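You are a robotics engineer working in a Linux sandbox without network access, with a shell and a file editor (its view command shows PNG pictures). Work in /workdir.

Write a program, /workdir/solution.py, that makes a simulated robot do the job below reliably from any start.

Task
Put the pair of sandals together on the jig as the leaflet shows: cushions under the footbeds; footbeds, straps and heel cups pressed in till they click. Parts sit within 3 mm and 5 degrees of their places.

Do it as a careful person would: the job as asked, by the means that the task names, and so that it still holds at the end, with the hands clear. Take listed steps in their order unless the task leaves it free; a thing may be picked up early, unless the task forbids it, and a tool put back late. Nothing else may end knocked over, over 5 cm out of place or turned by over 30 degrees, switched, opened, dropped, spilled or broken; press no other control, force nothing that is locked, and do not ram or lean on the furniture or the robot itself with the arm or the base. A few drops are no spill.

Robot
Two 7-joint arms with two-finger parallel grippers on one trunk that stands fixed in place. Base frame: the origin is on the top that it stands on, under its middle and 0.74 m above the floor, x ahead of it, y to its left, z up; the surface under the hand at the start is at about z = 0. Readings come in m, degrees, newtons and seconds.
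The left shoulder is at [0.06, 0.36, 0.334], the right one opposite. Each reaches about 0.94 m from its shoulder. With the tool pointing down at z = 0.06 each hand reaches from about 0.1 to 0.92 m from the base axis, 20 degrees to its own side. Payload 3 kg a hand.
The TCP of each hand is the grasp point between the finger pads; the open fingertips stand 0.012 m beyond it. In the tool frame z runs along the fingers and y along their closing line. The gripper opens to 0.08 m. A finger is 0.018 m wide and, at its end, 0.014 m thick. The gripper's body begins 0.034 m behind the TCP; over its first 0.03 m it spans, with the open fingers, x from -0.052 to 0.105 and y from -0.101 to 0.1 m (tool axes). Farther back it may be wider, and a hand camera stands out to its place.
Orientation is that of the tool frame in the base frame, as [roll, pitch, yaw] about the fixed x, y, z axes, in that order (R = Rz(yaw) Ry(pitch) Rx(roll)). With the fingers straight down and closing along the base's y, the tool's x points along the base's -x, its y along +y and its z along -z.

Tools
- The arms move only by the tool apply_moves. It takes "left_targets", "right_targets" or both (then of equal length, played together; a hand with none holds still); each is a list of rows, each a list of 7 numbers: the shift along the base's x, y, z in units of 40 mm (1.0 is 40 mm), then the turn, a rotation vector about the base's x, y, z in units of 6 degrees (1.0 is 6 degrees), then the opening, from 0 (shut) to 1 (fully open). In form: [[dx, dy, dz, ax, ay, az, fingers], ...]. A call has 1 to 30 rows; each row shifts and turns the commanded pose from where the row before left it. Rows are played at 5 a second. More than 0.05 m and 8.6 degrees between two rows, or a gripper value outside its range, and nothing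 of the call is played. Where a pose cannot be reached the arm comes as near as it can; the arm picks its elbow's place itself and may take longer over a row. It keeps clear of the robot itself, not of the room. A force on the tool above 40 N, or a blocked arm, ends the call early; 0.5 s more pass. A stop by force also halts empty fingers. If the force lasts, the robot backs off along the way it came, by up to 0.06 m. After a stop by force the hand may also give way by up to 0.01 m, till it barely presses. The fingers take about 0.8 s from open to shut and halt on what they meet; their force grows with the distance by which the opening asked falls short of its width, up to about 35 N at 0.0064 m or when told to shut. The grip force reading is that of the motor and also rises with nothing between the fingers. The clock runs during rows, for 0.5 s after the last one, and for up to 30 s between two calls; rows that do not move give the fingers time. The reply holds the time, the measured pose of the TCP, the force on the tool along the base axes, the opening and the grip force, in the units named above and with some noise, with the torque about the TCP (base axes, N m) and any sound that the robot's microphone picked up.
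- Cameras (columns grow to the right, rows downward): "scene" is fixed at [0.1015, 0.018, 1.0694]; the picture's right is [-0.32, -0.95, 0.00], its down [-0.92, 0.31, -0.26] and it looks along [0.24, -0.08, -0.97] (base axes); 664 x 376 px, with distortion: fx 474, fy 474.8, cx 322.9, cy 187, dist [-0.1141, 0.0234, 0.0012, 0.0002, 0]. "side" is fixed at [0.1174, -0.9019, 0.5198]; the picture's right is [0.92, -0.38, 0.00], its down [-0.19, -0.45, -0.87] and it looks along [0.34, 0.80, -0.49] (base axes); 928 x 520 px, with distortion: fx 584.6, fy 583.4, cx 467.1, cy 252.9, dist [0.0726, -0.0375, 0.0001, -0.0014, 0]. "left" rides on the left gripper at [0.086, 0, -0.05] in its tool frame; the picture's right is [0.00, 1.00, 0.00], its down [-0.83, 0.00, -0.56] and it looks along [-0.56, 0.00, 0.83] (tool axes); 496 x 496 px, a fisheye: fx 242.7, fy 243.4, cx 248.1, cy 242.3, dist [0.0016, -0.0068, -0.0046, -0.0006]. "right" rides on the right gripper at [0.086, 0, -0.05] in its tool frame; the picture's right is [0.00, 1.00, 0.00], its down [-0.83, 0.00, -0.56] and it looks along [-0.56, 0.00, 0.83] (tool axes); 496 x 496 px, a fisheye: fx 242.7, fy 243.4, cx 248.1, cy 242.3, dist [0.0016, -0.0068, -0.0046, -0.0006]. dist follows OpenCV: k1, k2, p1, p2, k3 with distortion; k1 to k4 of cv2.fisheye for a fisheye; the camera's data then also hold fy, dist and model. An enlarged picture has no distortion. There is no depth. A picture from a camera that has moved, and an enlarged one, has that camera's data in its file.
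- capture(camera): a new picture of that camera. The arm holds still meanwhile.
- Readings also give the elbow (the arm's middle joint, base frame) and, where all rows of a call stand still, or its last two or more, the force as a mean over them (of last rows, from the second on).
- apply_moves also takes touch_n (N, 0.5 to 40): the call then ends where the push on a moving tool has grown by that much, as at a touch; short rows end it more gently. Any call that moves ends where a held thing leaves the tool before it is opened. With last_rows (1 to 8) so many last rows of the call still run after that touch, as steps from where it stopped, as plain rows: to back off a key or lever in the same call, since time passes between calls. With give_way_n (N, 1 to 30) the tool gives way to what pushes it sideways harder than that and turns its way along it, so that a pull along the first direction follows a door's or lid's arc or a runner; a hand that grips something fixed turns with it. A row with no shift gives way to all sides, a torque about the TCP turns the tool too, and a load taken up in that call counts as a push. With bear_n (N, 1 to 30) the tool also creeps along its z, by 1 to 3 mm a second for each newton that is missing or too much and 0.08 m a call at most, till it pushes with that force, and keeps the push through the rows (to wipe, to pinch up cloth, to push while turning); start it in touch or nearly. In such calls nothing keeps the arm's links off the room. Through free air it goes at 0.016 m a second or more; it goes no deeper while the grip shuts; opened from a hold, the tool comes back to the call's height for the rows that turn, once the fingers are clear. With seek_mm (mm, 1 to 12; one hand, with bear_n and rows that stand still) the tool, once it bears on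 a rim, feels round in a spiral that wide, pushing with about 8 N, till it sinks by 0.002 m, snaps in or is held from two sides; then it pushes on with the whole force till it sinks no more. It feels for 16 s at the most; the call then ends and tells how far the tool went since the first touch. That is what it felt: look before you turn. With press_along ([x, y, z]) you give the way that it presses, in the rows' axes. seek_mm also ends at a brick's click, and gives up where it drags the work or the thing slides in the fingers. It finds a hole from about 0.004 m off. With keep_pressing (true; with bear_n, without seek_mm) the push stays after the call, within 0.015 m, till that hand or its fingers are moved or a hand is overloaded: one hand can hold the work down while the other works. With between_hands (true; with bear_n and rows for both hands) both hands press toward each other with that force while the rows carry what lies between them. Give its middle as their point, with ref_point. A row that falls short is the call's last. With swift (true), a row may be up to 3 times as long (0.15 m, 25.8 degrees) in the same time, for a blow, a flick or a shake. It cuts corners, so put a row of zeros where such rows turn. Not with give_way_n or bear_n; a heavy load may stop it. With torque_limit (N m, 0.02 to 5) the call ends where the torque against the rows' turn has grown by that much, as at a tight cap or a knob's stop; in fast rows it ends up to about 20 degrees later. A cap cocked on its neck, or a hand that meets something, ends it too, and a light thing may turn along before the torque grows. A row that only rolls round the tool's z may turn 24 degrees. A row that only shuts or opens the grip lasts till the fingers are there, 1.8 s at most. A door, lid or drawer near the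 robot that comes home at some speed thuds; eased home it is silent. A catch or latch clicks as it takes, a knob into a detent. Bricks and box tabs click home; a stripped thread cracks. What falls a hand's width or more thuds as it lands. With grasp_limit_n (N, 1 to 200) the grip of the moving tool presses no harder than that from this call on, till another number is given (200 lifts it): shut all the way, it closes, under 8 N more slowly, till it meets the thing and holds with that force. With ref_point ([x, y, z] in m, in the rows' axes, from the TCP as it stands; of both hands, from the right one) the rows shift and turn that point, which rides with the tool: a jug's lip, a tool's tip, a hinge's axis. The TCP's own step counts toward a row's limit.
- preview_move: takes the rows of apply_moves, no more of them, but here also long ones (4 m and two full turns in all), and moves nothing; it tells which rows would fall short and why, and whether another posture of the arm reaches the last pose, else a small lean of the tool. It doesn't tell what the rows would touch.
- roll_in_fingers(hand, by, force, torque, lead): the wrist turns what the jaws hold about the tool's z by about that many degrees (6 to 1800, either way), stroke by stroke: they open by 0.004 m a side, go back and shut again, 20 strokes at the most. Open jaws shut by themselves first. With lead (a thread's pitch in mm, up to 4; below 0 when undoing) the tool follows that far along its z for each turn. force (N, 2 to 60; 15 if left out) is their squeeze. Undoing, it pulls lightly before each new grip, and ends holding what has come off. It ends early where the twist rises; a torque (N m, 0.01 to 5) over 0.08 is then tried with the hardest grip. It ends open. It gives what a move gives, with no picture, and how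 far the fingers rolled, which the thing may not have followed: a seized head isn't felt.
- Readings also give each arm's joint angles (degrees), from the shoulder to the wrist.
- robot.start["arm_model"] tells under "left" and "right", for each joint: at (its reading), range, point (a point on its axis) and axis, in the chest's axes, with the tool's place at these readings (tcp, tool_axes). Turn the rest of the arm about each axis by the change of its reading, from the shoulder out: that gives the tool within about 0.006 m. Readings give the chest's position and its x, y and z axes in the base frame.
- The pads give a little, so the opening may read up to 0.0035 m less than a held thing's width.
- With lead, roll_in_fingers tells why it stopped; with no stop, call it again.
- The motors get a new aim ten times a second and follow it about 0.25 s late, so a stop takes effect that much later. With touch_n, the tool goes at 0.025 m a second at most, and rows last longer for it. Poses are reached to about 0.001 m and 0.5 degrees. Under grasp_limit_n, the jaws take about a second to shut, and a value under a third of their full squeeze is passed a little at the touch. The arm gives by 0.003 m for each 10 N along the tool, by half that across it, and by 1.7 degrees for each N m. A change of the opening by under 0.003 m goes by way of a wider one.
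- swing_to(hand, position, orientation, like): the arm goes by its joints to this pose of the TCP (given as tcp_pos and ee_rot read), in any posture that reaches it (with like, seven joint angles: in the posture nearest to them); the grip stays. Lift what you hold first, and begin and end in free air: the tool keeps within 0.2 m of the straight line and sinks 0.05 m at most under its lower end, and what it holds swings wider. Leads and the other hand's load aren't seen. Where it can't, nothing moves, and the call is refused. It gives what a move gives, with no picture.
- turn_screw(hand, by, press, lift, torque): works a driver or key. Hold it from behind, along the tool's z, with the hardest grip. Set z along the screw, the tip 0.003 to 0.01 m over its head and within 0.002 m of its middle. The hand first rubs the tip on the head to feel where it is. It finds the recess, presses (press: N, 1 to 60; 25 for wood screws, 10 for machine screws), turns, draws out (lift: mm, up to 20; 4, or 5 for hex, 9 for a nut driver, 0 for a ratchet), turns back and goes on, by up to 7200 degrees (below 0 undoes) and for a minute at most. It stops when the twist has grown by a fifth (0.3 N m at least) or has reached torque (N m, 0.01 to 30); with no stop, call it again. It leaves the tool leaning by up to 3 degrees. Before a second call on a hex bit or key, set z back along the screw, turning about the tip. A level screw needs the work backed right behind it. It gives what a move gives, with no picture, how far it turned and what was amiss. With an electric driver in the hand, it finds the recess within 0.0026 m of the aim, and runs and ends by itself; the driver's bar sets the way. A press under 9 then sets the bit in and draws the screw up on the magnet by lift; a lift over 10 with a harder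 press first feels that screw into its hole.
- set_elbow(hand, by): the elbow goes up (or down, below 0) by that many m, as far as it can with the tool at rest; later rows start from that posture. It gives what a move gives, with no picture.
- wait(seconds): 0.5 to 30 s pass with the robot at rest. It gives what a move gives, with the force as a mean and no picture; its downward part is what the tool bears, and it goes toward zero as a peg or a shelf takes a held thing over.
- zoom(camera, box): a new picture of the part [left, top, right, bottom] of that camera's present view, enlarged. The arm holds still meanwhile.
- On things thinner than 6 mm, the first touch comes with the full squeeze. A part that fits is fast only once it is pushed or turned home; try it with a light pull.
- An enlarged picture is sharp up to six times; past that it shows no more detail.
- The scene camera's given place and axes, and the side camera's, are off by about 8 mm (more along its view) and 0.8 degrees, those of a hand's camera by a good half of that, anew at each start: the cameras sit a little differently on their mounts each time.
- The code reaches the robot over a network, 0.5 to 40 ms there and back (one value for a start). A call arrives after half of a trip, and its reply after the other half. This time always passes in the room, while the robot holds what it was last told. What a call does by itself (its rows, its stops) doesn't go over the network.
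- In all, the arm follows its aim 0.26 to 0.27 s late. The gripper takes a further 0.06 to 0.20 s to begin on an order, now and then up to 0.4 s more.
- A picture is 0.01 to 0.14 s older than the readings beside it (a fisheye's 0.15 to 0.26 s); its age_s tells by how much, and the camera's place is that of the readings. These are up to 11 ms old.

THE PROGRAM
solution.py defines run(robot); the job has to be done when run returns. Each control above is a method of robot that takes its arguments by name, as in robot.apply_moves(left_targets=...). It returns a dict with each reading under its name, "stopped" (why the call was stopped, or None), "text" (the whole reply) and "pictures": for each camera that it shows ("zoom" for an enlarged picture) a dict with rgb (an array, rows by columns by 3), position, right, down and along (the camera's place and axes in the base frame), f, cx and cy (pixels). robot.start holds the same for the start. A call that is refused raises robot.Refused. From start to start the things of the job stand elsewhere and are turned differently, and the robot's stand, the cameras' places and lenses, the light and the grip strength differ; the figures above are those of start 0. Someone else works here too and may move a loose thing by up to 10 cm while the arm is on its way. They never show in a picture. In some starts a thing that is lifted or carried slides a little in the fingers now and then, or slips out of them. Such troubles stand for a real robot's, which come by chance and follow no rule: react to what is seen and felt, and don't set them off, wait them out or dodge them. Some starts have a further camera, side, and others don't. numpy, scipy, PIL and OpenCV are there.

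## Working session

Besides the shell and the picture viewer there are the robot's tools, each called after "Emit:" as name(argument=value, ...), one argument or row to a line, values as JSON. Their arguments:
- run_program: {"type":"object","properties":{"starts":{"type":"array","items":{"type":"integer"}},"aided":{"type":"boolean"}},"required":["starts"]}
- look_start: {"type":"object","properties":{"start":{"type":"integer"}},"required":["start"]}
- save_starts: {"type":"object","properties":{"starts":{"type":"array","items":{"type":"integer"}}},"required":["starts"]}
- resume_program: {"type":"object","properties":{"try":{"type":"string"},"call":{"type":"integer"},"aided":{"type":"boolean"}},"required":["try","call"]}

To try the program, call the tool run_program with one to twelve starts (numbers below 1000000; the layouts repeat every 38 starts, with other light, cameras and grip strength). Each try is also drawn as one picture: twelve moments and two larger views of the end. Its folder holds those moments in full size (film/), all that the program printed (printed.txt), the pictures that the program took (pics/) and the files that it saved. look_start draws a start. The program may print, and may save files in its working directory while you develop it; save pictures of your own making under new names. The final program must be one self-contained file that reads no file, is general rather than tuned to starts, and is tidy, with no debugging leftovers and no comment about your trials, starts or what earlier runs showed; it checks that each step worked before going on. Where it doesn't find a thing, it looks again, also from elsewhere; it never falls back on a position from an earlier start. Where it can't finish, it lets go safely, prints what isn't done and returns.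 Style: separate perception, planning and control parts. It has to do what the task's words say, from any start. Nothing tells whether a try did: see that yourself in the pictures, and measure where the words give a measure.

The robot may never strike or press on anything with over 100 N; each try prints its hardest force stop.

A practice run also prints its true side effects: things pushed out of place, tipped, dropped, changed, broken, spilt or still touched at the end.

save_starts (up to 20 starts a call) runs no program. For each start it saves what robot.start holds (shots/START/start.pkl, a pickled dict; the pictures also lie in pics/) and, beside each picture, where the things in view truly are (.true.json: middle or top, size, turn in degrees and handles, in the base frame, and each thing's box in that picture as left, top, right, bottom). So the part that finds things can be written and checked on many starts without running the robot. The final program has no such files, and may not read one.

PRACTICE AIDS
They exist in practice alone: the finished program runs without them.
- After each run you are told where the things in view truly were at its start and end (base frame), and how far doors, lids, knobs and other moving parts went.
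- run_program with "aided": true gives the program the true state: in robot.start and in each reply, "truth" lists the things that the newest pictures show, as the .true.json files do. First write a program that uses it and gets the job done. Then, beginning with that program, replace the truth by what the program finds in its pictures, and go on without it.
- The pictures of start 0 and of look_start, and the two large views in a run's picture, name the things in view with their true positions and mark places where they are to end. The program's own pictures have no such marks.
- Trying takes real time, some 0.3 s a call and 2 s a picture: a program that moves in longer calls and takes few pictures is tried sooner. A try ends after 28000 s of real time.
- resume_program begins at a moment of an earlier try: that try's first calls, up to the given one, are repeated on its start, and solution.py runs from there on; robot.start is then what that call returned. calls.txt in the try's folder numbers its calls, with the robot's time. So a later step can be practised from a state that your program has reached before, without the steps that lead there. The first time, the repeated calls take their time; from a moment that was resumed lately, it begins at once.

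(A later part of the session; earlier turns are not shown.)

Emit:
run_program(
  starts=[275,270,262,255,264,243,266,271,273,240,251,257],
)

```text
start 275: the program ran to its end; ended at 790 s after 712 calls; force stops 0; side effects: none; picture: runs/058_start275/film.png
truly, at the start (base frame, m): sandal jig middle [0.335, -0.29, 0.016], turned -90.0 degrees; left sandal sole middle [0.325, -0.112, 0.014], turned 0.0 degrees; heel cushion middle [0.435, 0.129, 0.005], turned -171.0 degrees; ball cushion middle [0.408, 0.054, 0.005], turned 56.0 degrees; right sandal sole middle [0.32, -0.464, 0.014], turned 4.0 degrees; heel cushion middle [0.156, -0.479, 0.005], turned -59.0 degrees; ball cushion middle [0.137, -0.684, 0.005], turned -149.0 degrees; left footbed middle [0.35, -0.021, 0.004], turned 0.0 degrees; toe strap middle [0.523, 0.025, 0.022], turned -49.0 degrees; instep strap middle [0.475, -0.1, 0.028], turned 130.0 degrees; ankle strap middle [0.482, -0.178, 0.032], turned -7.0 degrees; heel cup middle [0.321, 0.081, 0.026], turned 161.0 degrees; right footbed middle [0.353, -0.618, 0.004], turned 77.0 degrees; toe strap middle [0.499, -0.523, 0.022], turned -98.0 degrees; instep strap middle [0.597, -0.523, 0.028], turned 45.0 degrees; ankle strap middle [0.493, -0.301, 0.032], turned 12.0 degrees
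truly, at the end (base frame, m): sandal jig middle [0.335, -0.29, 0.016], turned -90.0 degrees; left sandal sole middle [0.343, -0.233, 0.035], turned 0.0 degrees; heel cushion middle [0.285, -0.234, 0.036], turned 128.0 degrees; ball cushion middle [0.382, -0.234, 0.036], turned 84.0 degrees; right sandal sole middle [0.345, -0.345, 0.035], turned 0.0 degrees; heel cushion middle [0.287, -0.346, 0.036], turned 62.0 degrees; ball cushion middle [0.385, -0.346, 0.036], turned 45.0 degrees; left footbed middle [0.343, -0.233, 0.045], turned -1.0 degrees; toe strap middle [0.385, -0.234, 0.052], turned -1.0 degrees; instep strap middle [0.343, -0.233, 0.058], turned 180.0 degrees; ankle strap middle [0.303, -0.233, 0.062], turned 0.0 degrees; heel cup middle [0.265, -0.233, 0.056], turned 0.0 degrees; right footbed middle [0.345, -0.345, 0.045], turned 0.0 degrees; toe strap middle [0.387, -0.346, 0.052], turned 0.0 degrees; instep strap middle [0.345, -0.345, 0.058], turned 180.0 degrees; ankle strap middle [0.305, -0.345, 0.062], turned 0.0 degrees
Both sandals are together.

start 270: the program ran to its end; ended at 967 s after 776 calls; force stops 0; side effects: none; picture: runs/058_start270/film.png
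truly, at the start (base frame, m): sandal jig middle [0.285, -0.19, 0.016], turned -90.0 degrees; left sandal sole middle [0.262, -0.009, 0.014], turned -1.0 degrees; heel cushion middle [0.399, -0.046, 0.005], turned -12.0 degrees; ball cushion middle [0.318, 0.183, 0.005], turned -67.0 degrees; right sandal sole middle [0.235, -0.37, 0.014], turned -2.0 degrees; heel cushion middle [0.45, -0.431, 0.005], turned -179.0 degrees; ball cushion middle [0.11, -0.55, 0.005], turned -26.0 degrees; left footbed middle [0.142, 0.134, 0.004], turned 172.0 degrees; toe strap middle [0.398, 0.149, 0.022], turned -143.0 degrees; instep strap middle [0.442, 0.015, 0.028], turned -3.0 degrees; ankle strap middle [0.438, -0.139, 0.032], turned -3.0 degrees; heel cup middle [0.492, 0.114, 0.026], turned 127.0 degrees; right footbed middle [0.257, -0.506, 0.004], turned -5.0 degrees; toe strap middle [0.423, -0.52, 0.022], turned 97.0 degrees; instep strap middle [0.571, -0.551, 0.028], turned 128.0 degrees; ankle strap middle [0.434, -0.264, 0.032], turned 7.0 degrees
truly, at the end (base frame, m): sandal jig middle [0.285, -0.19, 0.016], turned -90.0 degrees; left sandal sole middle [0.292, -0.135, 0.035], turned -1.0 degrees; heel cushion middle [0.234, -0.133, 0.036], turned 47.0 degrees; ball cushion middle [0.333, -0.135, 0.036], turned -9.0 degrees; right sandal sole middle [0.293, -0.245, 0.035], turned 0.0 degrees; heel cushion middle [0.235, -0.245, 0.036], turned 31.0 degrees; ball cushion middle [0.332, -0.245, 0.036], turned 18.0 degrees; left footbed middle [0.293, -0.135, 0.045], turned -1.0 degrees; toe strap middle [0.334, -0.135, 0.052], turned 179.0 degrees; instep strap middle [0.292, -0.135, 0.058], turned -1.0 degrees; ankle strap middle [0.252, -0.134, 0.062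], turned 0.0 degrees; heel cup middle [0.214, -0.134, 0.056], turned 0.0 degrees; right footbed middle [0.294, -0.245, 0.045], turned 0.0 degrees; toe strap middle [0.335, -0.245, 0.052], turned -180.0 degrees; instep strap middle [0.293, -0.245, 0.058], turned 0.0 degrees; ankle strap middle [0.253, -0.245, 0.062], turned 0.0 degrees
Trying again: the right sole slipped out of the fingers.
Trying again: the heel cup isn't where it was.
Both sandals are together.

start 262: the program ran to its end; ended at 895 s after 746 calls; force stops 0; side effects: none; picture: runs/058_start262/film.png
truly, at the start (base frame, m): sandal jig middle [0.335, 0.01, 0.016], turned -90.0 degrees; left sandal sole middle [0.32, 0.183, 0.014], turned 0.0 degrees; heel cushion middle [0.1, 0.228, 0.005], turned 11.0 degrees; ball cushion middle [0.285, 0.383, 0.005], turned 17.0 degrees; right sandal sole middle [0.322, -0.158, 0.014], turned 1.0 degrees; heel cushion middle [0.325, -0.304, 0.005], turned 45.0 degrees; ball cushion middle [0.398, -0.259, 0.005], turned -100.0 degrees; left footbed middle [0.317, 0.292, 0.004], turned 1.0 degrees; toe strap middle [0.491, 0.265, 0.022], turned 26.0 degrees; instep strap middle [0.445, 0.426, 0.028], turned 101.0 degrees; ankle strap middle [0.454, 0.169, 0.032], turned 0.0 degrees; heel cup middle [0.177, 0.195, 0.026], turned 141.0 degrees; right footbed middle [0.107, -0.226, 0.004], turned 0.0 degrees; toe strap middle [0.485, -0.315, 0.022], turned -150.0 degrees; instep strap middle [0.369, -0.349, 0.028], turned 91.0 degrees; ankle strap middle [0.454, -0.159, 0.032], turned 8.0 degrees
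truly, at the end (base frame, m): sandal jig middle [0.335, 0.01, 0.016], turned -90.0 degrees; left sandal sole middle [0.343, 0.065, 0.035], turned 0.0 degrees; ball cushion middle [0.383, 0.066, 0.036], turned -103.0 degrees; right sandal sole middle [0.342, -0.046, 0.035], turned 0.0 degrees; heel cushion middle [0.285, -0.046, 0.036], turned 103.0 degrees; ball cushion middle [0.382, -0.046, 0.036], turned -129.0 degrees; left footbed middle [0.344, 0.065, 0.045], turned 0.0 degrees; toe strap middle [0.385, 0.065, 0.052], turned -1.0 degrees; instep strap middle [0.343, 0.066, 0.058], turned 0.0 degrees; ankle strap middle [0.303, 0.066, 0.062], turned 0.0 degrees; heel cup middle [0.266, 0.066, 0.056], turned 0.0 degrees; right footbed middle [0.343, -0.046, 0.045], turned 0.0 degrees; toe strap middle [0.384, -0.047, 0.052], turned 180.0 degrees; instep strap middle [0.342, -0.047, 0.058], turned 180.0 degrees; ankle strap middle [0.302, -0.046, 0.062], turned 0.0 degrees; heel cup middle [0.265, -0.046, 0.056], turned 0.0 degrees
Trying again: the right footbed slipped out of the fingers.
Trying again: the right footbed can't be put in as it sits in the fingers.
Both sandals are together.

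start 255: the program ran to its end; ended at 859 s after 748 calls; force stops 0; side effects: none; picture: runs/058_start255/film.png
truly, at the start (base frame, m): sandal jig middle [0.335, 0.01, 0.016], turned -90.0 degrees; left sandal sole middle [0.322, 0.189, 0.014], turned 2.0 degrees; heel cushion middle [0.167, 0.13, 0.005], turned 159.0 degrees; ball cushion middle [0.493, 0.377, 0.005], turned -152.0 degrees; right sandal sole middle [0.336, -0.167, 0.014], turned -4.0 degrees; heel cushion middle [0.398, -0.348, 0.005], turned 101.0 degrees; ball cushion middle [0.191, -0.18, 0.005], turned -24.0 degrees; left footbed middle [0.325, 0.282, 0.004], turned 0.0 degrees; toe strap middle [0.474, 0.264, 0.022], turned -65.0 degrees; instep strap middle [0.569, 0.308, 0.028], turned -43.0 degrees; ankle strap middle [0.457, 0.172, 0.032], turned 19.0 degrees; heel cup middle [0.354, 0.378, 0.026], turned 19.0 degrees; right footbed middle [0.334, -0.264, 0.004], turned -1.0 degrees; toe strap middle [0.489, -0.314, 0.022], turned 0.0 degrees; instep strap middle [0.124, -0.235, 0.008], turned 64.0 degrees; ankle strap middle [0.497, -0.128, 0.032], turned -15.0 degrees
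truly, at the end (base frame, m): sandal jig middle [0.335, 0.01, 0.016], turned -90.0 degrees; left sandal sole middle [0.343, 0.067, 0.035], turned 0.0 degrees; heel cushion middle [0.285, 0.067, 0.036], turned 160.0 degrees; ball cushion middle [0.382, 0.067, 0.036], turned 152.0 degrees; right sandal sole middle [0.344, -0.045, 0.035], turned -1.0 degrees; heel cushion middle [0.286, -0.044, 0.036], turned 99.0 degrees; ball cushion middle [0.383, -0.046, 0.036], turned 5.0 degrees; left footbed middle [0.343, 0.067, 0.045], turned 0.0 degrees; toe strap middle [0.385, 0.067, 0.052], turned 0.0 degrees; instep strap middle [0.343, 0.067, 0.058], turned 0.0 degrees; ankle strap middle [0.303, 0.067, 0.062], turned 0.0 degrees; heel cup middle [0.265, 0.067, 0.056], turned 0.0 degrees; right footbed middle [0.344, -0.045, 0.045], turned -1.0 degrees; toe strap middle [0.386, -0.045, 0.052], turned 0.0 degrees; instep strap middle [0.344, -0.045, 0.058], turned -1.0 degrees; ankle strap middle [0.304, -0.044, 0.062], turned -1.0 degrees
Both sandals are together.

start 264: the program ran to its end; ended at 1073 s after 874 calls; force stops 0; side effects: none; picture: runs/058_start264/film.png
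truly, at the start (base frame, m): sandal jig middle [0.27, -0.391, 0.016], turned -1.0 degrees; left sandal sole middle [0.339, -0.21, 0.014], turned 2.0 degrees; heel cushion middle [0.094, -0.206, 0.005], turned -82.0 degrees; ball cushion middle [0.159, -0.049, 0.005], turned -106.0 degrees; right sandal sole middle [0.325, -0.568, 0.014], turned 0.0 degrees; heel cushion middle [0.498, -0.723, 0.005], turned 54.0 degrees; ball cushion middle [0.59, -0.649, 0.005], turned -172.0 degrees; left footbed middle [0.326, -0.118, 0.004], turned 0.0 degrees; toe strap middle [0.53, -0.011, 0.022], turned -96.0 degrees; instep strap middle [0.475, -0.112, 0.028], turned 55.0 degrees; ankle strap middle [0.494, -0.318, 0.032], turned -38.0 degrees; heel cup middle [0.432, -0.316, 0.026], turned -163.0 degrees; right footbed middle [0.136, -0.675, 0.004], turned 14.0 degrees; toe strap middle [0.474, -0.613, 0.022], turned 120.0 degrees; instep strap middle [0.18, -0.551, 0.028], turned 113.0 degrees; ankle strap middle [0.442, -0.479, 0.032], turned 26.0 degrees
truly, at the end (base frame, m): sandal jig middle [0.27, -0.391, 0.016], turned -1.0 degrees; left sandal sole middle [0.215, -0.383, 0.035], turned 88.0 degrees; right sandal sole middle [0.325, -0.385, 0.035], turned 89.0 degrees; heel cushion middle [0.324, -0.443, 0.036], turned 83.0 degrees; ball cushion middle [0.326, -0.346, 0.036], turned -53.0 degrees; left footbed middle [0.215, -0.382, 0.045], turned 88.0 degrees; toe strap middle [0.217, -0.341, 0.052], turned -92.0 degrees; instep strap middle [0.215, -0.383, 0.058], turned 88.0 degrees; ankle strap middle [0.214, -0.423, 0.062], turned -92.0 degrees; heel cup middle [0.213, -0.46, 0.056], turned 89.0 degrees; right footbed middle [0.325, -0.385, 0.045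], turned 89.0 degrees; toe strap middle [0.326, -0.343, 0.052], turned 89.0 degrees; instep strap middle [0.326, -0.385, 0.058], turned 89.0 degrees; ankle strap middle [0.325, -0.425, 0.062], turned 89.0 degrees; heel cup middle [0.325, -0.463, 0.056], turned 90.0 degrees
Trying again: the ball cushion isn't where it was.
Trying again: the left footbed slipped out of the fingers.
Both sandals are together.

start 243: the program ran to its end; ended at 828 s after 770 calls; force stops 0; side effects: none; picture: runs/058_start243/film.png
truly, at the start (base frame, m): sandal jig middle [0.335, 0.01, 0.016], turned -90.0 degrees; left sandal sole middle [0.337, 0.187, 0.014], turned 0.0 degrees; heel cushion middle [0.183, 0.247, 0.005], turned 131.0 degrees; ball cushion middle [0.571, 0.297, 0.005], turned -179.0 degrees; right sandal sole middle [0.301, -0.167, 0.014], turned 0.0 degrees; heel cushion middle [0.176, -0.384, 0.005], turned -17.0 degrees; ball cushion middle [0.463, -0.247, 0.005], turned -17.0 degrees; left footbed middle [0.324, 0.296, 0.004], turned 12.0 degrees; toe strap middle [0.485, 0.335, 0.022], turned 37.0 degrees; instep strap middle [0.497, 0.17, 0.028], turned 14.0 degrees; ankle strap middle [0.505, 0.027, 0.032], turned 10.0 degrees; heel cup middle [0.611, 0.395, 0.026], turned -83.0 degrees; right footbed middle [0.232, -0.283, 0.004], turned -4.0 degrees; toe strap middle [0.375, -0.387, 0.022], turned 83.0 degrees; instep strap middle [0.445, -0.345, 0.028], turned -9.0 degrees; ankle strap middle [0.486, -0.079, 0.032], turned 0.0 degrees
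truly, at the end (base frame, m): sandal jig middle [0.335, 0.01, 0.016], turned -90.0 degrees; left sandal sole middle [0.342, 0.065, 0.035], turned -1.0 degrees; heel cushion middle [0.284, 0.066, 0.036], turned -170.0 degrees; ball cushion middle [0.381, 0.065, 0.036], turned -134.0 degrees; right sandal sole middle [0.342, -0.046, 0.035], turned -1.0 degrees; heel cushion middle [0.284, -0.046, 0.036], turned -86.0 degrees; ball cushion middle [0.382, -0.047, 0.036], turned -18.0 degrees; left footbed middle [0.342, 0.065, 0.045], turned -1.0 degrees; toe strap middle [0.384, 0.065, 0.052], turned -1.0 degrees; instep strap middle [0.342, 0.065, 0.058], turned 0.0 degrees; ankle strap middle [0.302, 0.066, 0.062], turned 0.0 degrees; heel cup middle [0.264, 0.066, 0.056], turned -1.0 degrees; right footbed middle [0.343, -0.046, 0.045], turned 0.0 degrees; toe strap middle [0.384, -0.047, 0.052], turned 180.0 degrees; instep strap middle [0.342, -0.046, 0.058], turned -1.0 degrees; ankle strap middle [0.302, -0.046, 0.062], turned 0.0 degrees
Both sandals are together.

start 266: the program ran to its end; ended at 848 s after 721 calls; force stops 0; side effects: none; picture: runs/058_start266/film.png
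truly, at the start (base frame, m): sandal jig middle [0.335, -0.09, 0.016], turned -90.0 degrees; left sandal sole middle [0.351, 0.092, 0.014], turned -1.0 degrees; heel cushion middle [0.515, 0.325, 0.005], turned -83.0 degrees; ball cushion middle [0.605, 0.22, 0.005], turned -118.0 degrees; right sandal sole middle [0.325, -0.268, 0.014], turned 0.0 degrees; heel cushion middle [0.161, -0.178, 0.005], turned 100.0 degrees; ball cushion middle [0.262, -0.463, 0.005], turned 172.0 degrees; left footbed middle [0.334, 0.223, 0.004], turned 5.0 degrees; toe strap middle [0.19, 0.181, 0.022], turned -132.0 degrees; instep strap middle [0.508, 0.158, 0.028], turned 178.0 degrees; ankle strap middle [0.499, -0.057, 0.032], turned 4.0 degrees; heel cup middle [0.448, 0.303, 0.026], turned 69.0 degrees; right footbed middle [0.267, -0.384, 0.004], turned 6.0 degrees; toe strap middle [0.44, -0.452, 0.022], turned 104.0 degrees; instep strap middle [0.541, -0.412, 0.028], turned -115.0 degrees; ankle strap middle [0.497, -0.129, 0.032], turned -19.0 degrees
truly, at the end (base frame, m): sandal jig middle [0.335, -0.09, 0.016], turned -90.0 degrees; left sandal sole middle [0.343, -0.035, 0.035], turned 0.0 degrees; heel cushion middle [0.286, -0.036, 0.036], turned -140.0 degrees; ball cushion middle [0.384, -0.035, 0.036], turned 138.0 degrees; right sandal sole middle [0.343, -0.146, 0.035], turned -1.0 degrees; heel cushion middle [0.285, -0.145, 0.036], turned 99.0 degrees; ball cushion middle [0.382, -0.147, 0.036], turned 124.0 degrees; left footbed middle [0.344, -0.035, 0.045], turned 0.0 degrees; toe strap middle [0.385, -0.035, 0.052], turned 180.0 degrees; instep strap middle [0.343, -0.035, 0.058], turned -179.0 degrees; ankle strap middle [0.303, -0.035, 0.062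], turned 0.0 degrees; heel cup middle [0.266, -0.035, 0.056], turned 0.0 degrees; right footbed middle [0.343, -0.146, 0.045], turned -1.0 degrees; toe strap middle [0.385, -0.147, 0.052], turned 179.0 degrees; instep strap middle [0.343, -0.146, 0.058], turned -1.0 degrees; ankle strap middle [0.303, -0.146, 0.062], turned -1.0 degrees
Trying again: the left sole slipped out of the fingers.
Trying again: the left footbed isn't where it was.
Both sandals are together.

start 271: the program ran to its end; ended at 813 s after 737 calls; force stops 0; side effects: none; picture: runs/058_start271/film.png
truly, at the start (base frame, m): sandal jig middle [0.335, -0.49, 0.016], turned -90.0 degrees; left sandal sole middle [0.271, -0.318, 0.014], turned -3.0 degrees; heel cushion middle [0.2, -0.23, 0.005], turned -15.0 degrees; ball cushion middle [0.466, -0.114, 0.005], turned 155.0 degrees; right sandal sole middle [0.078, -0.539, 0.014], turned -7.0 degrees; heel cushion middle [0.047, -0.764, 0.005], turned -123.0 degrees; ball cushion middle [0.192, -0.746, 0.005], turned 92.0 degrees; left footbed middle [0.343, -0.214, 0.004], turned -2.0 degrees; toe strap middle [0.533, -0.269, 0.022], turned 18.0 degrees; instep strap middle [0.466, -0.311, 0.028], turned -73.0 degrees; ankle strap middle [0.486, -0.455, 0.032], turned -12.0 degrees; heel cup middle [0.554, -0.177, 0.026], turned 134.0 degrees; right footbed middle [0.323, -0.804, 0.004], turned 9.0 degrees; toe strap middle [0.469, -0.805, 0.022], turned 170.0 degrees; instep strap middle [0.61, -0.827, 0.028], turned 20.0 degrees; ankle strap middle [0.48, -0.657, 0.032], turned 13.0 degrees
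truly, at the end (base frame, m): sandal jig middle [0.335, -0.49, 0.016], turned -90.0 degrees; left sandal sole middle [0.342, -0.434, 0.035], turned 0.0 degrees; heel cushion middle [0.284, -0.433, 0.036], turned -17.0 degrees; ball cushion middle [0.382, -0.433, 0.036], turned 39.0 degrees; right sandal sole middle [0.342, -0.546, 0.035], turned 0.0 degrees; heel cushion middle [0.284, -0.546, 0.036], turned 26.0 degrees; ball cushion middle [0.382, -0.546, 0.036], turned 122.0 degrees; left footbed middle [0.343, -0.434, 0.045], turned 0.0 degrees; toe strap middle [0.384, -0.434, 0.052], turned 0.0 degrees; instep strap middle [0.342, -0.434, 0.058], turned -180.0 degrees; ankle strap middle [0.302, -0.434, 0.062], turned 0.0 degrees; heel cup middle [0.265, -0.434, 0.056], turned 0.0 degrees; right footbed middle [0.343, -0.546, 0.045], turned 0.0 degrees; toe strap middle [0.384, -0.545, 0.052], turned -180.0 degrees; instep strap middle [0.342, -0.546, 0.058], turned 0.0 degrees; ankle strap middle [0.302, -0.546, 0.062], turned 0.0 degrees
Trying again: the ball cushion isn't where it was.
Both sandals are together.

start 273: the program ran to its end; ended at 1064 s after 822 calls; force stops 0; side effects: none; picture: runs/058_start273/film.png
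truly, at the start (base frame, m): sandal jig middle [0.335, -0.14, 0.016], turned -90.0 degrees; left sandal sole middle [0.325, 0.038, 0.014], turned 0.0 degrees; heel cushion middle [0.154, 0.25, 0.005], turned -59.0 degrees; ball cushion middle [0.481, 0.141, 0.005], turned -175.0 degrees; right sandal sole middle [0.385, -0.313, 0.014], turned 3.0 degrees; heel cushion middle [0.341, -0.495, 0.005], turned 80.0 degrees; ball cushion middle [0.581, -0.408, 0.005], turned 57.0 degrees; left footbed middle [0.286, 0.164, 0.004], turned -12.0 degrees; toe strap middle [0.479, 0.022, 0.022], turned 53.0 degrees; instep strap middle [0.466, 0.24, 0.028], turned 16.0 degrees; ankle strap middle [0.49, -0.101, 0.032], turned 25.0 degrees; heel cup middle [0.559, 0.248, 0.026], turned 155.0 degrees; right footbed middle [0.286, -0.409, 0.004], turned -1.0 degrees; toe strap middle [0.502, -0.462, 0.022], turned -30.0 degrees; instep strap middle [0.419, -0.511, 0.028], turned -139.0 degrees; ankle strap middle [0.509, -0.185, 0.032], turned 3.0 degrees
truly, at the end (base frame, m): sandal jig middle [0.335, -0.14, 0.016], turned -90.0 degrees; left sandal sole middle [0.342, -0.084, 0.035], turned 0.0 degrees; heel cushion middle [0.078, 0.299, 0.005], turned -63.0 degrees; ball cushion middle [0.381, -0.084, 0.036], turned 69.0 degrees; right sandal sole middle [0.343, -0.196, 0.035], turned 0.0 degrees; heel cushion middle [0.283, -0.084, 0.036], turned 171.0 degrees; ball cushion middle [0.581, -0.408, 0.005], turned 57.0 degrees; left footbed middle [0.286, 0.164, 0.004], turned -12.0 degrees; toe strap middle [0.479, 0.022, 0.022], turned 53.0 degrees; instep strap middle [0.466, 0.24, 0.028], turned 16.0 degrees; ankle strap middle [0.49, -0.101, 0.032], turned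 25.0 degrees; heel cup middle [0.559, 0.248, 0.026], turned 155.0 degrees; right footbed middle [0.286, -0.409, 0.004], turned -1.0 degrees; toe strap middle [0.502, -0.462, 0.022], turned -30.0 degrees; instep strap middle [0.419, -0.511, 0.028], turned -139.0 degrees; ankle strap middle [0.509, -0.185, 0.032], turned 3.0 degrees
Trying again: the heel cushion isn't where it was.
Giving up: no heel cushion was found that a hand can take.
Not done: the right sandal lacks its heel cushion; the right sandal lacks its ball cushion; the left sandal lacks its footbed; the right sandal lacks its footbed; the left sandal lacks its toe strap; the right sandal lacks its toe strap; the left sandal lacks its instep strap; the right sandal lacks its instep strap; the left sandal lacks its ankle strap; the right sandal lacks its ankle strap; the left sandal lacks its heel cup; the right sandal lacks its heel cup.

start 240: the program ran to its end; ended at 815 s after 742 calls; force stops 0; side effects: none; picture: runs/058_start240/film.png
truly, at the start (base frame, m): sandal jig middle [0.335, 0.01, 0.016], turned -90.0 degrees; left sandal sole middle [0.315, 0.182, 0.014], turned 0.0 degrees; heel cushion middle [0.16, 0.256, 0.005], turned -21.0 degrees; ball cushion middle [0.084, 0.221, 0.005], turned 36.0 degrees; right sandal sole middle [0.328, -0.165, 0.014], turned 2.0 degrees; heel cushion middle [0.299, -0.376, 0.005], turned -70.0 degrees; ball cushion middle [0.471, -0.359, 0.005], turned 163.0 degrees; left footbed middle [0.326, 0.287, 0.004], turned 1.0 degrees; toe strap middle [0.488, 0.401, 0.022], turned -37.0 degrees; instep strap middle [0.379, 0.364, 0.028], turned 178.0 degrees; ankle strap middle [0.505, 0.133, 0.032], turned 10.0 degrees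; heel cup middle [0.507, 0.294, 0.026], turned 73.0 degrees; right footbed middle [0.314, -0.287, 0.004], turned 10.0 degrees; toe strap middle [0.602, -0.27, 0.022], turned -60.0 degrees; instep strap middle [0.492, -0.153, 0.028], turned 87.0 degrees; ankle strap middle [0.494, -0.049, 0.032], turned -6.0 degrees
truly, at the end (base frame, m): sandal jig middle [0.335, 0.01, 0.016], turned -90.0 degrees; left sandal sole middle [0.343, 0.065, 0.035], turned 0.0 degrees; heel cushion middle [0.286, 0.065, 0.036], turned 10.0 degrees; ball cushion middle [0.383, 0.066, 0.036], turned -115.0 degrees; right sandal sole middle [0.342, -0.046, 0.035], turned 0.0 degrees; heel cushion middle [0.284, -0.046, 0.036], turned 49.0 degrees; ball cushion middle [0.381, -0.046, 0.036], turned 143.0 degrees; left footbed middle [0.344, 0.065, 0.045], turned 0.0 degrees; toe strap middle [0.385, 0.065, 0.052], turned 0.0 degrees; instep strap middle [0.343, 0.065, 0.058], turned 180.0 degrees; ankle strap middle [0.303, 0.065, 0.062], turned 0.0 degrees; heel cup middle [0.266, 0.065, 0.056], turned 1.0 degrees; right footbed middle [0.343, -0.046, 0.045], turned 1.0 degrees; toe strap middle [0.384, -0.045, 0.052], turned 1.0 degrees; instep strap middle [0.342, -0.046, 0.058], turned 0.0 degrees; ankle strap middle [0.302, -0.046, 0.062], turned 1.0 degrees
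Trying again: the instep strap slipped out of the fingers.
Both sandals are together.

start 251: the program ran to its end; ended at 796 s after 712 calls; force stops 0; side effects: none; picture: runs/058_start251/film.png
truly, at the start (base frame, m): sandal jig middle [0.335, -0.14, 0.016], turned -90.0 degrees; left sandal sole middle [0.328, 0.031, 0.014], turned 0.0 degrees; heel cushion middle [0.556, 0.213, 0.005], turned 70.0 degrees; ball cushion middle [0.474, 0.065, 0.005], turned 107.0 degrees; right sandal sole middle [0.323, -0.311, 0.014], turned -3.0 degrees; heel cushion middle [0.428, -0.53, 0.005], turned 123.0 degrees; ball cushion middle [0.309, -0.505, 0.005], turned -78.0 degrees; left footbed middle [0.334, 0.181, 0.004], turned -1.0 degrees; toe strap middle [0.512, 0.156, 0.022], turned -86.0 degrees; instep strap middle [0.626, 0.234, 0.028], turned 55.0 degrees; ankle strap middle [0.485, -0.018, 0.032], turned -5.0 degrees; heel cup middle [0.167, 0.118, 0.026], turned 148.0 degrees; right footbed middle [0.287, -0.416, 0.004], turned 5.0 degrees; toe strap middle [0.468, -0.351, 0.022], turned 149.0 degrees; instep strap middle [0.48, -0.457, 0.028], turned -163.0 degrees; ankle strap middle [0.486, -0.152, 0.032], turned -1.0 degrees
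truly, at the end (base frame, m): sandal jig middle [0.335, -0.14, 0.016], turned -90.0 degrees; left sandal sole middle [0.343, -0.085, 0.035], turned 0.0 degrees; heel cushion middle [0.285, -0.084, 0.036], turned -49.0 degrees; ball cushion middle [0.383, -0.085, 0.036], turned 137.0 degrees; right sandal sole middle [0.344, -0.196, 0.035], turned 0.0 degrees; heel cushion middle [0.286, -0.196, 0.036], turned 60.0 degrees; ball cushion middle [0.384, -0.196, 0.036], turned 133.0 degrees; left footbed middle [0.344, -0.085, 0.045], turned -1.0 degrees; toe strap middle [0.385, -0.085, 0.052], turned 180.0 degrees; instep strap middle [0.343, -0.085, 0.058], turned 0.0 degrees; ankle strap middle [0.303, -0.084, 0.062], turned 0.0 degrees; heel cup middle [0.266, -0.084, 0.056], turned -1.0 degrees; right footbed middle [0.345, -0.196, 0.045], turned 0.0 degrees; toe strap middle [0.386, -0.196, 0.052], turned -180.0 degrees; instep strap middle [0.344, -0.196, 0.058], turned -180.0 degrees; ankle strap middle [0.304, -0.196, 0.062], turned 0.0 degrees
Trying again: the heel cushion doesn't sit right.
Both sandals are together.

start 257: the program ran to its end; ended at 730 s after 532 calls; force stops 14, the hardest at 60 N; side effects: none; picture: runs/058_start257/film.png
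truly, at the start (base frame, m): sandal jig middle [0.335, -0.04, 0.016], turned -90.0 degrees; left sandal sole middle [0.357, 0.134, 0.014], turned -2.0 degrees; heel cushion middle [0.212, 0.123, 0.005], turned 123.0 degrees; ball cushion middle [0.458, 0.293, 0.005], turned -20.0 degrees; right sandal sole middle [0.324, -0.21, 0.014], turned -1.0 degrees; heel cushion middle [0.247, -0.427, 0.005], turned -12.0 degrees; ball cushion middle [0.309, -0.387, 0.005], turned 13.0 degrees; left footbed middle [0.294, 0.239, 0.004], turned -3.0 degrees; toe strap middle [0.5, 0.15, 0.022], turned -12.0 degrees; instep strap middle [0.637, 0.208, 0.028], turned 157.0 degrees; ankle strap middle [0.497, 0.037, 0.032], turned 12.0 degrees; heel cup middle [0.538, 0.314, 0.026], turned -76.0 degrees; right footbed middle [0.316, -0.301, 0.004], turned 2.0 degrees; toe strap middle [0.437, -0.444, 0.022], turned -76.0 degrees; instep strap middle [0.582, -0.325, 0.028], turned 95.0 degrees; ankle strap middle [0.486, -0.075, 0.032], turned -1.0 degrees
truly, at the end (base frame, m): sandal jig middle [0.335, -0.04, 0.016], turned -90.0 degrees; left sandal sole middle [0.343, 0.016, 0.035], turned 0.0 degrees; heel cushion middle [0.285, 0.017, 0.036], turned 123.0 degrees; ball cushion middle [0.384, 0.016, 0.036], turned -65.0 degrees; right sandal sole middle [0.342, -0.096, 0.035], turned 0.0 degrees; heel cushion middle [0.284, -0.096, 0.036], turned -133.0 degrees; ball cushion middle [0.383, -0.095, 0.036], turned -3.0 degrees; left footbed middle [0.344, 0.016, 0.045], turned 0.0 degrees; toe strap middle [0.385, 0.016, 0.052], turned 0.0 degrees; instep strap middle [0.23, 0.183, 0.008], turned 93.0 degrees; ankle strap middle [0.497, 0.037, 0.032], turned 12.0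 degrees; heel cup middle [0.538, 0.314, 0.026], turned -76.0 degrees; right footbed middle [0.343, -0.096, 0.045], turned 0.0 degrees; toe strap middle [0.384, -0.096, 0.052], turned -180.0 degrees; instep strap middle [0.582, -0.325, 0.028], turned 95.0 degrees; ankle strap middle [0.486, -0.075, 0.032], turned -1.0 degrees
t hand): the force on the tool passed its limit at 40 N (the readings are from after the stop); the commanded pose is now the measured one).
Trying again: a swing ended early (stopped (left hand): the force on the tool passed its limit at 40 N (the readings are from after the stop); the commanded pose is now the measured one).
Trying again: a swing ended early (stopped (left hand): the force on the tool passed its limit at 40 N (the readings are from after the stop); the commanded pose is now the measured one).
Trying again: a swing ended early (stopped (left hand): the force on the tool passed its limit at 40 N (the readings are from after the stop); the commanded pose is now the measured one).
Trying again: a swing ended early (stopped (left hand): the force on the tool passed its limit at 47 N (the readings are from after the stop); the commanded pose is now the measured one).
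Trying again: a swing ended early (stopped (left hand): the force on the tool passed its limit at 40 N (the readings are from after the stop); the commanded pose is now the measured one).
Trying again: a swing ended early (stopped (left hand): the force on the tool passed its limit at 48 N (the readings are from after the stop); the commanded pose is now the measured one).
Trying again: a swing ended early (stopped (left hand): the force on the tool passed its limit at 45 N (the readings are from after the stop); the commanded pose is now the measured one).
Trying again: a swing ended early (stopped (left hand): the force on the tool passed its limit at 51 N (the readings are from after the stop); the commanded pose is now the measured one).
Trying again: a swing ended early (stopped (left hand): the force on the tool passed its limit at 49 N (the readings are from after the stop); the commanded pose is now the measured one).
Trying again: a swing ended early (stopped (left hand): the force on the tool passed its limit at 52 N (the readings are from after the stop); the commanded pose is now the measured one).
Trying again: a swing ended early (stopped (left hand): the force on the tool passed its limit at 60 N (the readings are from after the stop); the commanded pose is now the measured one).
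Giving up: the instep strap couldn't be put in.
Not done: the left sandal lacks its instep strap; the right sandal lacks its instep strap; the left sandal lacks its ankle strap; the right sandal lacks its ankle strap; the left sandal lacks its heel cup; the right sandal lacks its heel cup.
```

```bash
cd /workdir; cut -c1-120 runs/058_start257/printed.txt | head -8; tail -60 runs/058_start257/calls.txt | awk '{printf "%s:%s:%s ", $1,$2,substr($4,1,3)}'; ls runs/058_start257/film; ls runs/058_start257/pics | tail -12; sed -n '/^class Chain/,$p' dev/src/40_kin.py
```

```text
Trying again: the hand met something on its way down.
Trying again: the instep strap can't be made out in the fingers.
Trying again: a swing ended early (stopped (left hand): the force on the tool passed its limit at 40 N (the readings are
Trying again: a swing ended early (stopped (left hand): the force on the tool passed its limit at 40 N (the readings are
Trying again: a swing ended early (stopped (left hand): the force on the tool passed its limit at 40 N (the readings are
Trying again: a swing ended early (stopped (left hand): the force on the tool passed its limit at 40 N (the readings are
Trying again: a swing ended early (stopped (left hand): the force on the tool passed its limit at 40 N (the readings are
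Trying again: a swing ended early (stopped (left hand): the force on the tool passed its limit at 47 N (the readings are
471:515.0:app 472:516.0:wai 473:516.0:zoo 474:517.6:app 475:518.3:app 476:519.1:app 477:519.8:app 478:522.2:app 479:523.4:app 480:525.2:app 481:526.2:wai 482:526.2:zoo 483:527.7:zoo 484:541.7:swi 485:544.7:swi 486:546.5:swi 487:548.4:swi 488:549.4:wai 489:549.4:zoo 490:562.9:swi 491:563.9:wai 492:563.9:zoo 493:577.0:swi 494:578.0:wai 495:578.0:zoo 496:590.1:swi 497:591.1:wai 498:591.2:zoo 499:603.0:swi 500:604.1:wai 501:604.1:zoo 502:617.0:swi 503:618.1:wai 504:618.1:zoo 505:631.2:swi 506:632.2:wai 507:632.2:zoo 508:645.0:swi 509:646.0:wai 510:646.0:zoo 511:657.5:swi 512:658.5:wai 513:658.5:zoo 514:670.1:swi 515:671.1:wai 516:671.2:zoo 517:684.1:swi 518:685.2:wai 519:685.2:zoo 520:697.1:swi 521:698.1:wai 522:698.1:zoo 523:709.9:swi 524:710.9:wai 525:710.9:zoo 526:724.0:swi 527:724.8:app 528:725.8:app 529:728.1:swi 530:730.5:swi 00_0s.png
01_34s.png
02_60s.png
03_98s.png
04_123s.png
05_173s.png
06_216s.png
07_300s.png
08_373s.png
09_515s.png
10_617s.png
11_730s.png
561_zoom.json
561_zoom.png
565_zoom.json
565_zoom.png
568_zoom.json
568_zoom.png
571_zoom.json
571_zoom.png
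575_zoom.json
575_zoom.png
578_zoom.json
578_zoom.png
class Chain:
    """The kinematics of one arm, and balls that cover its links."""
    UPPER, BEND, FORE, WRIST, HAND = 0.316, 0.0825, 0.384, 0.088, 0.207
    LINKS = ((2, (0, 0, 0)), (1, (0, 0, 0)), (2, (0, 0, UPPER)), (1, (BEND, 0, 0)), (2, (-BEND, 0, FORE)),
             (1, (0, 0, 0)), (2, (-WRIST, 0, HAND)))
    # Each ball: the joint that carries it, its place in that joint's frame and its radius, in mm.
    BALLS = np.array([
        (1, 0, 77, 0, 65), (1, 0, -77, 0, 65), (1, 0, 0, 0, 62), (1, 0, 0, 110, 60), (1, 0, 0, 210, 60),
        (3, 0, 50, 0, 62), (3, 0, -50, 0, 62), (3, -82, 0, 90, 60), (3, -82, 0, 180, 58),
        (4, 0, 75, -100, 35), (4, 0, -75, -100, 35), (4, 0, 75, 0, 52), (4, 0, -75, 0, 52), (5, 0, 0, 0, 50),
        (6, 0, 0, -240, 52), (6, 0, 0, -185, 46), (6, 0, 0, -130, 46), (6, 0, -62, -128, 27),
        (6, 0, 66, -70, 40), (6, 0, -66, -70, 40), (6, -12, 0, -68, 42), (6, 88, 0, -65, 24),
        (6, 0, 35, -15, 14), (6, 0, -35, -15, 14)])
    RADII = BALLS[:, 4] * MM
    SHOULDER, BEYOND_SHOULDER, BEYOND_ELBOW = slice(0, 3), slice(5, 17), slice(9, None)
    COLUMN = MM * np.array([(0, 0, -90, 57), (0, 0, -150, 57)])
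    # The robot keeps its arms out of upright cylinders around their feet.
    FOOT_RADIUS, FOOT_HEIGHT = 0.1, 0.164

    def __init__(self, model, chest):
        self.shoulder = np.add(model["point"][0], chest)
        sense = np.sign(model["axis"][0][2])
        self.signs = np.array([sense, 1, sense, 1, sense, 1, sense])
        self.limits = np.sort(np.radians(model["range"]) * self.signs[:, None], axis=1)
        self.column = self.COLUMN + np.append(self.shoulder, 0)
        self.foot = self.shoulder[:2] + MM * np.array([(1, -7 * np.sign(self.shoulder[1])), (-80, 0)])

    def joints(self, postures):
        """The places and the axes of all joints' frames; the last one is the tool's."""
        postures = np.atleast_2d(postures)
        places, axes = [], []
        place, rotation = np.tile(self.shoulder, (len(postures), 1)), np.eye(3)
        for (axis, offset), angle in zip(self.LINKS, postures.T):
            place, rotation = place + rotation @ np.array(offset, float), rotation @ turn(axis, angle)
            places.append(place)
            axes.append(rotation)
        return np.stack(places, 1), np.stack(axes, 1)

    def tool(self, posture):
        places, axes = self.joints(posture)
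        return frame(places[0, -1], axes[0, -1])

    def balls(self, postures):
        places, axes = self.joints(postures)
        joint = self.BALLS[:, 0]
        return places[:, joint] + np.einsum("nkij,kj->nki", axes[:, joint], self.BALLS[:, 1:4] * MM)

    def postures(self, tool):
        """All postures that give a tool pose, in closed form for each of many angles of the last joint."""
        q7 = np.arange(*self.limits[6], 3 * DEG)
        hand = tool[:3, :3] @ turn(2, -q7)
        wrist = carry(tool, (0, 0, -self.HAND)) + self.WRIST * hand[:, :, 0]
        back = np.einsum("nji,nj->ni", hand, self.shoulder - wrist)
        upper, fore = np.hypot(self.BEND, self.UPPER), np.hypot(self.BEND, self.FORE)
        found = []
        with np.errstate(invalid="ignore", divide="ignore"):
            q4 = (np.arctan(self.BEND / self.UPPER) + np.arctan(self.BEND / self.FORE)
                  + np.arccos((dot(back, back) - upper ** 2 - fore ** 2) / (2 * upper * fore)))
            folded = -(np.array([-self.BEND, 0, self.FORE]) + turn(1, -q4) @ np.array([self.BEND, 0, self.UPPER]))
            for wrist_side, shoulder_side in product((1, -1), repeat=2):
                q6 = (wrist_side * np.arccos(folded[:, 2] / np.hypot(back[:, 0], back[:, 2]))
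                      - np.arctan2(back[:, 0], back[:, 2]))
                rolled = np.einsum("nij,nj->ni", turn(1, q6), back)
                q5 = np.arctan2(0, folded[:, 0]) - np.arctan2(rolled[:, 1], rolled[:, 0])
                arm = hand @ turn(1, -q6) @ turn(2, -q5) @ turn(1, -q4)
                q1 = np.arctan2(shoulder_side * arm[:, 1, 2], shoulder_side * arm[:, 0, 2])
                q2 = shoulder_side * np.arccos(arm[:, 2, 2].clip(-1, 1))
                q3 = np.arctan2(shoulder_side * arm[:, 2, 1], -shoulder_side * arm[:, 2, 0])
                q5, q6 = (np.array([q5, q6]) + np.pi) % (2 * np.pi) - np.pi
                found.append(np.c_[q1, q2, q3, q4, q5, q6, q7])
            found = np.concatenate(found)
            return found[(self.slack(found) > 2 * DEG).all(1)]

    def slack(self, postures):
        """How far each joint is from the nearer of its ends."""
        return np.minimum(postures - self.limits[:, 0], self.limits[:, 1] - postures)


def gap(centres, radii, other_centres, other_radii):
    """The least distance between two sets of balls, for each of many arrangements."""
    apart = length(centres[..., :, None, :] - other_centres[..., None, :, :])
    return (apart - radii[:, None] - other_radii).min((-1, -2))


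def travel(a, b):
    """A measure of the time that it takes to go between postures."""
    change = np.abs(a - b)
    return change.max(-1) + 0.2 * change.sum(-1)


class Pilot:
    """Finds postures and ways for one arm, clear of the terrain, the camera's pole and both arms."""
    POLE = np.array([(0, 0, height, 0.045) for height in np.arange(0.03, 1.1, 0.06)])
    HAND_SKIN = np.concatenate([box_skin(*box, 0.02) for box in np.unique(
        np.concatenate([hand_boxes(share * WIDEST) for share in (0, 0.5, 1)]), axis=0)])

    def __init__(self, chain, terrain, other_chain, other_posture):
        self.chain, self.terrain = chain, terrain
        other_arm = np.c_[other_chain.balls(other_posture)[0], Chain.RADII + 0.05]
        other_arm[Chain.SHOULDER, 3] -= 0.035
        self.fixtures = np.concatenate([self.POLE, other_chain.column, other_arm])
        self.feet = np.concatenate([chain.foot, other_chain.foot])

    def foot_gap(self, points):
        """How far points are outside the space around the arms' feet."""
        beside = np.min([length(points[..., :2] - axis) for axis in self.feet], axis=0)
        return np.maximum(beside - Chain.FOOT_RADIUS, points[..., 2] - Chain.FOOT_HEIGHT)

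    def body_gap(self, postures, margin=0.006):
        """The least distance from the robot's own body and from the terrain."""
        balls, radii, column = self.chain.balls(postures), Chain.RADII, self.chain.column
        near, far, links = Chain.SHOULDER, Chain.BEYOND_ELBOW, Chain.BEYOND_SHOULDER
        headroom = self.terrain.headroom(balls[:, links], 0.054 + 2 * margin)
        return np.min([gap(balls[:, far], radii[far], balls[:, near], radii[near]) - 0.01,
                       (self.foot_gap(balls[:, links]) - radii[links]).min(1) + 0.01,
                       gap(balls[:, far], radii[far], column[:, :3], column[:, 3]),
                       gap(balls[:, 5:], radii[5:], self.fixtures[:, :3], self.fixtures[:, 3]),
                       (headroom - radii[links]).min(1) + 0.01], axis=0)

    def rated_postures(self, tool):
        """The usable postures for a tool pose, and how awkward each is."""
        postures = self.chain.postures(tool)
        if not len(postures):
            return postures, np.zeros(0)
        elbow = self.chain.joints(postures)[0][:, 3, 2]
        cost = ((4 / (self.chain.slack(postures) / DEG + 1)).sum(1) + 5 * (elbow.max() - elbow)
                + np.abs(postures) @ (0, 0, 0.12, 0, 0.3, 0, 0) + 3 * (postures[:, 5] < 0))
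        best = np.argsort(cost)[:90]
        room = self.body_gap(postures[best])
        usable = room > 0.012
        return postures[best][usable], cost[best][usable] + 2 * np.clip(1 - room[usable] / 0.05, 0, 1) ** 2

    def entry(self, low, high):
        """The postures at the high pose from which the tool can go straight to the low one, with their costs."""
        shift, _ = difference(low, high)
        steps = max(1, round(length(shift) / 0.04))
        postures, cost = self.rated_postures(low)
        for step in range(1, steps + 1):
            if not len(postures):
                break
            above, above_cost = self.rated_postures(frame(shift * step / steps) @ low)
            jump = (np.abs(above[:, None] - postures) * (0.4, 1, 0.4, 1, 1, 1, 1)).max(-1)
            cost = np.where(jump < 22 * DEG, np.maximum(above_cost[:, None], cost), np.inf).min(1) + 0.05 * above_cost
            postures, cost = above[np.isfinite(cost)], cost[np.isfinite(cost)]
        free = self.spare_room(postures, self.HAND_SKIN, 0.006).min(1) > 0 if len(postures) else []
        return postures[free], cost[free]

    def spare_room(self, postures, skin, margin):
        """For each posture, by how much the arm, the hand and its load have more room than they need."""
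        places, axes = self.chain.joints(postures)
        points = skin @ axes[:, -1].transpose(0, 2, 1) + places[:, -1:]
        hand, load = np.split(points, [len(self.HAND_SKIN)], axis=1)
        return np.c_[self.terrain.headroom(points, margin).min(1) - margin, self.body_gap(postures, margin) - 0.008,
                     self.foot_gap(hand).min(1), self.foot_gap(load * (1, 1, 0)).min(1, initial=1) + 0.015]

    def leg_is_clear(self, start, end, skin, margin, cramped=False):
        """Whether a swing is safe; a cramped one may start with too little room as long as it loses no more."""
        postures = np.linspace(start, end, int(np.abs(end - start) @ (22, 26, 14, 20, 8, 10, 4)) + 3)
        tcp = self.chain.joints(postures)[0][:, -1]
        straight = np.linspace(tcp[0], tcp[-1], len(tcp))
        if length(tcp - straight).max() > 0.15 or tcp[:, 2].min() < straight[:, 2].min() - 0.035:
            return False
        room = self.spare_room(postures, skin, margin)
        return (room[1:] > cramped * np.minimum(np.maximum.accumulate(room)[:-1] - 2 * MM, 0)).all()

    def waypoints(self, start, end, random):
        """Postures through which a way may lead: above both ends, between them and scattered around."""
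        found = []
        for posture in (start, end):
            tool = self.chain.tool(posture)
            outward = unit((tool[:3, 3] - self.chain.shoulder) * (1, 1, 0))
            for up, out in ((0.03, 0), (0.06, 0), (0.12, 0), (0.02, 0.06), (0.06, -0.08)):
                options = self.chain.postures(frame(out * outward) @ raised(tool, up))
                if len(options):
                    found.append(options[travel(options, posture).argmin()])
        lift = DEG * np.array([0, -10, 0, -14, 0, 0, 0])
        found += [start + share * (end - start) + up * lift for share in (0.25, 0.5, 0.75) for up in (0, 0.5, 1, 2)]
        found += [start + random.random() * (end - start) + random.uniform(0, 3) * lift + random.normal(0, 0.3, 7)
                  for _ in range(30)]
        return np.clip(found, self.chain.limits[:, 0] + 5 * DEG, self.chain.limits[:, 1] - 5 * DEG)

    def way(self, start, end, load, random, direct=True):
        """The postures to swing through, with the points of a load given in the tool frame; None if there is no way."""
        skin = np.concatenate([self.HAND_SKIN, load])
        if direct and self.leg_is_clear(start, end, skin, 0.018):
            return [end]
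        for margin, cramped in ((0.018, False), (0.012, False), (0.006, False), (0.006, True)):
            nodes = self.waypoints(start, end, random)
            nodes = np.vstack([start, end, nodes[self.spare_room(nodes, skin, margin).min(1) > 0]])
            tcp = self.chain.joints(nodes)[0][:, -1]
            costs = travel(nodes[:, None], nodes) + (8 if len(load) else 1) * length(tcp[:, None] - tcp) + 0.4
            costs[0, 1] *= direct
            checked = set()
            while len(checked) < 250:
                before = dijkstra(costs, indices=0, return_predecessors=True)[1]
                if before[1] < 0:
                    break
                route = [1]
                while route[0]:
                    route.insert(0, before[route[0]])
                legs = list(zip(route, route[1:]))
                for a, b in set(legs) - checked:
                    checked.add((a, b))
                    costs[a, b] *= self.leg_is_clear(nodes[a], nodes[b], skin, margin, cramped)
                if all(costs[leg] for leg in legs):
                    return list(nodes[route[1:]])
        return None
```

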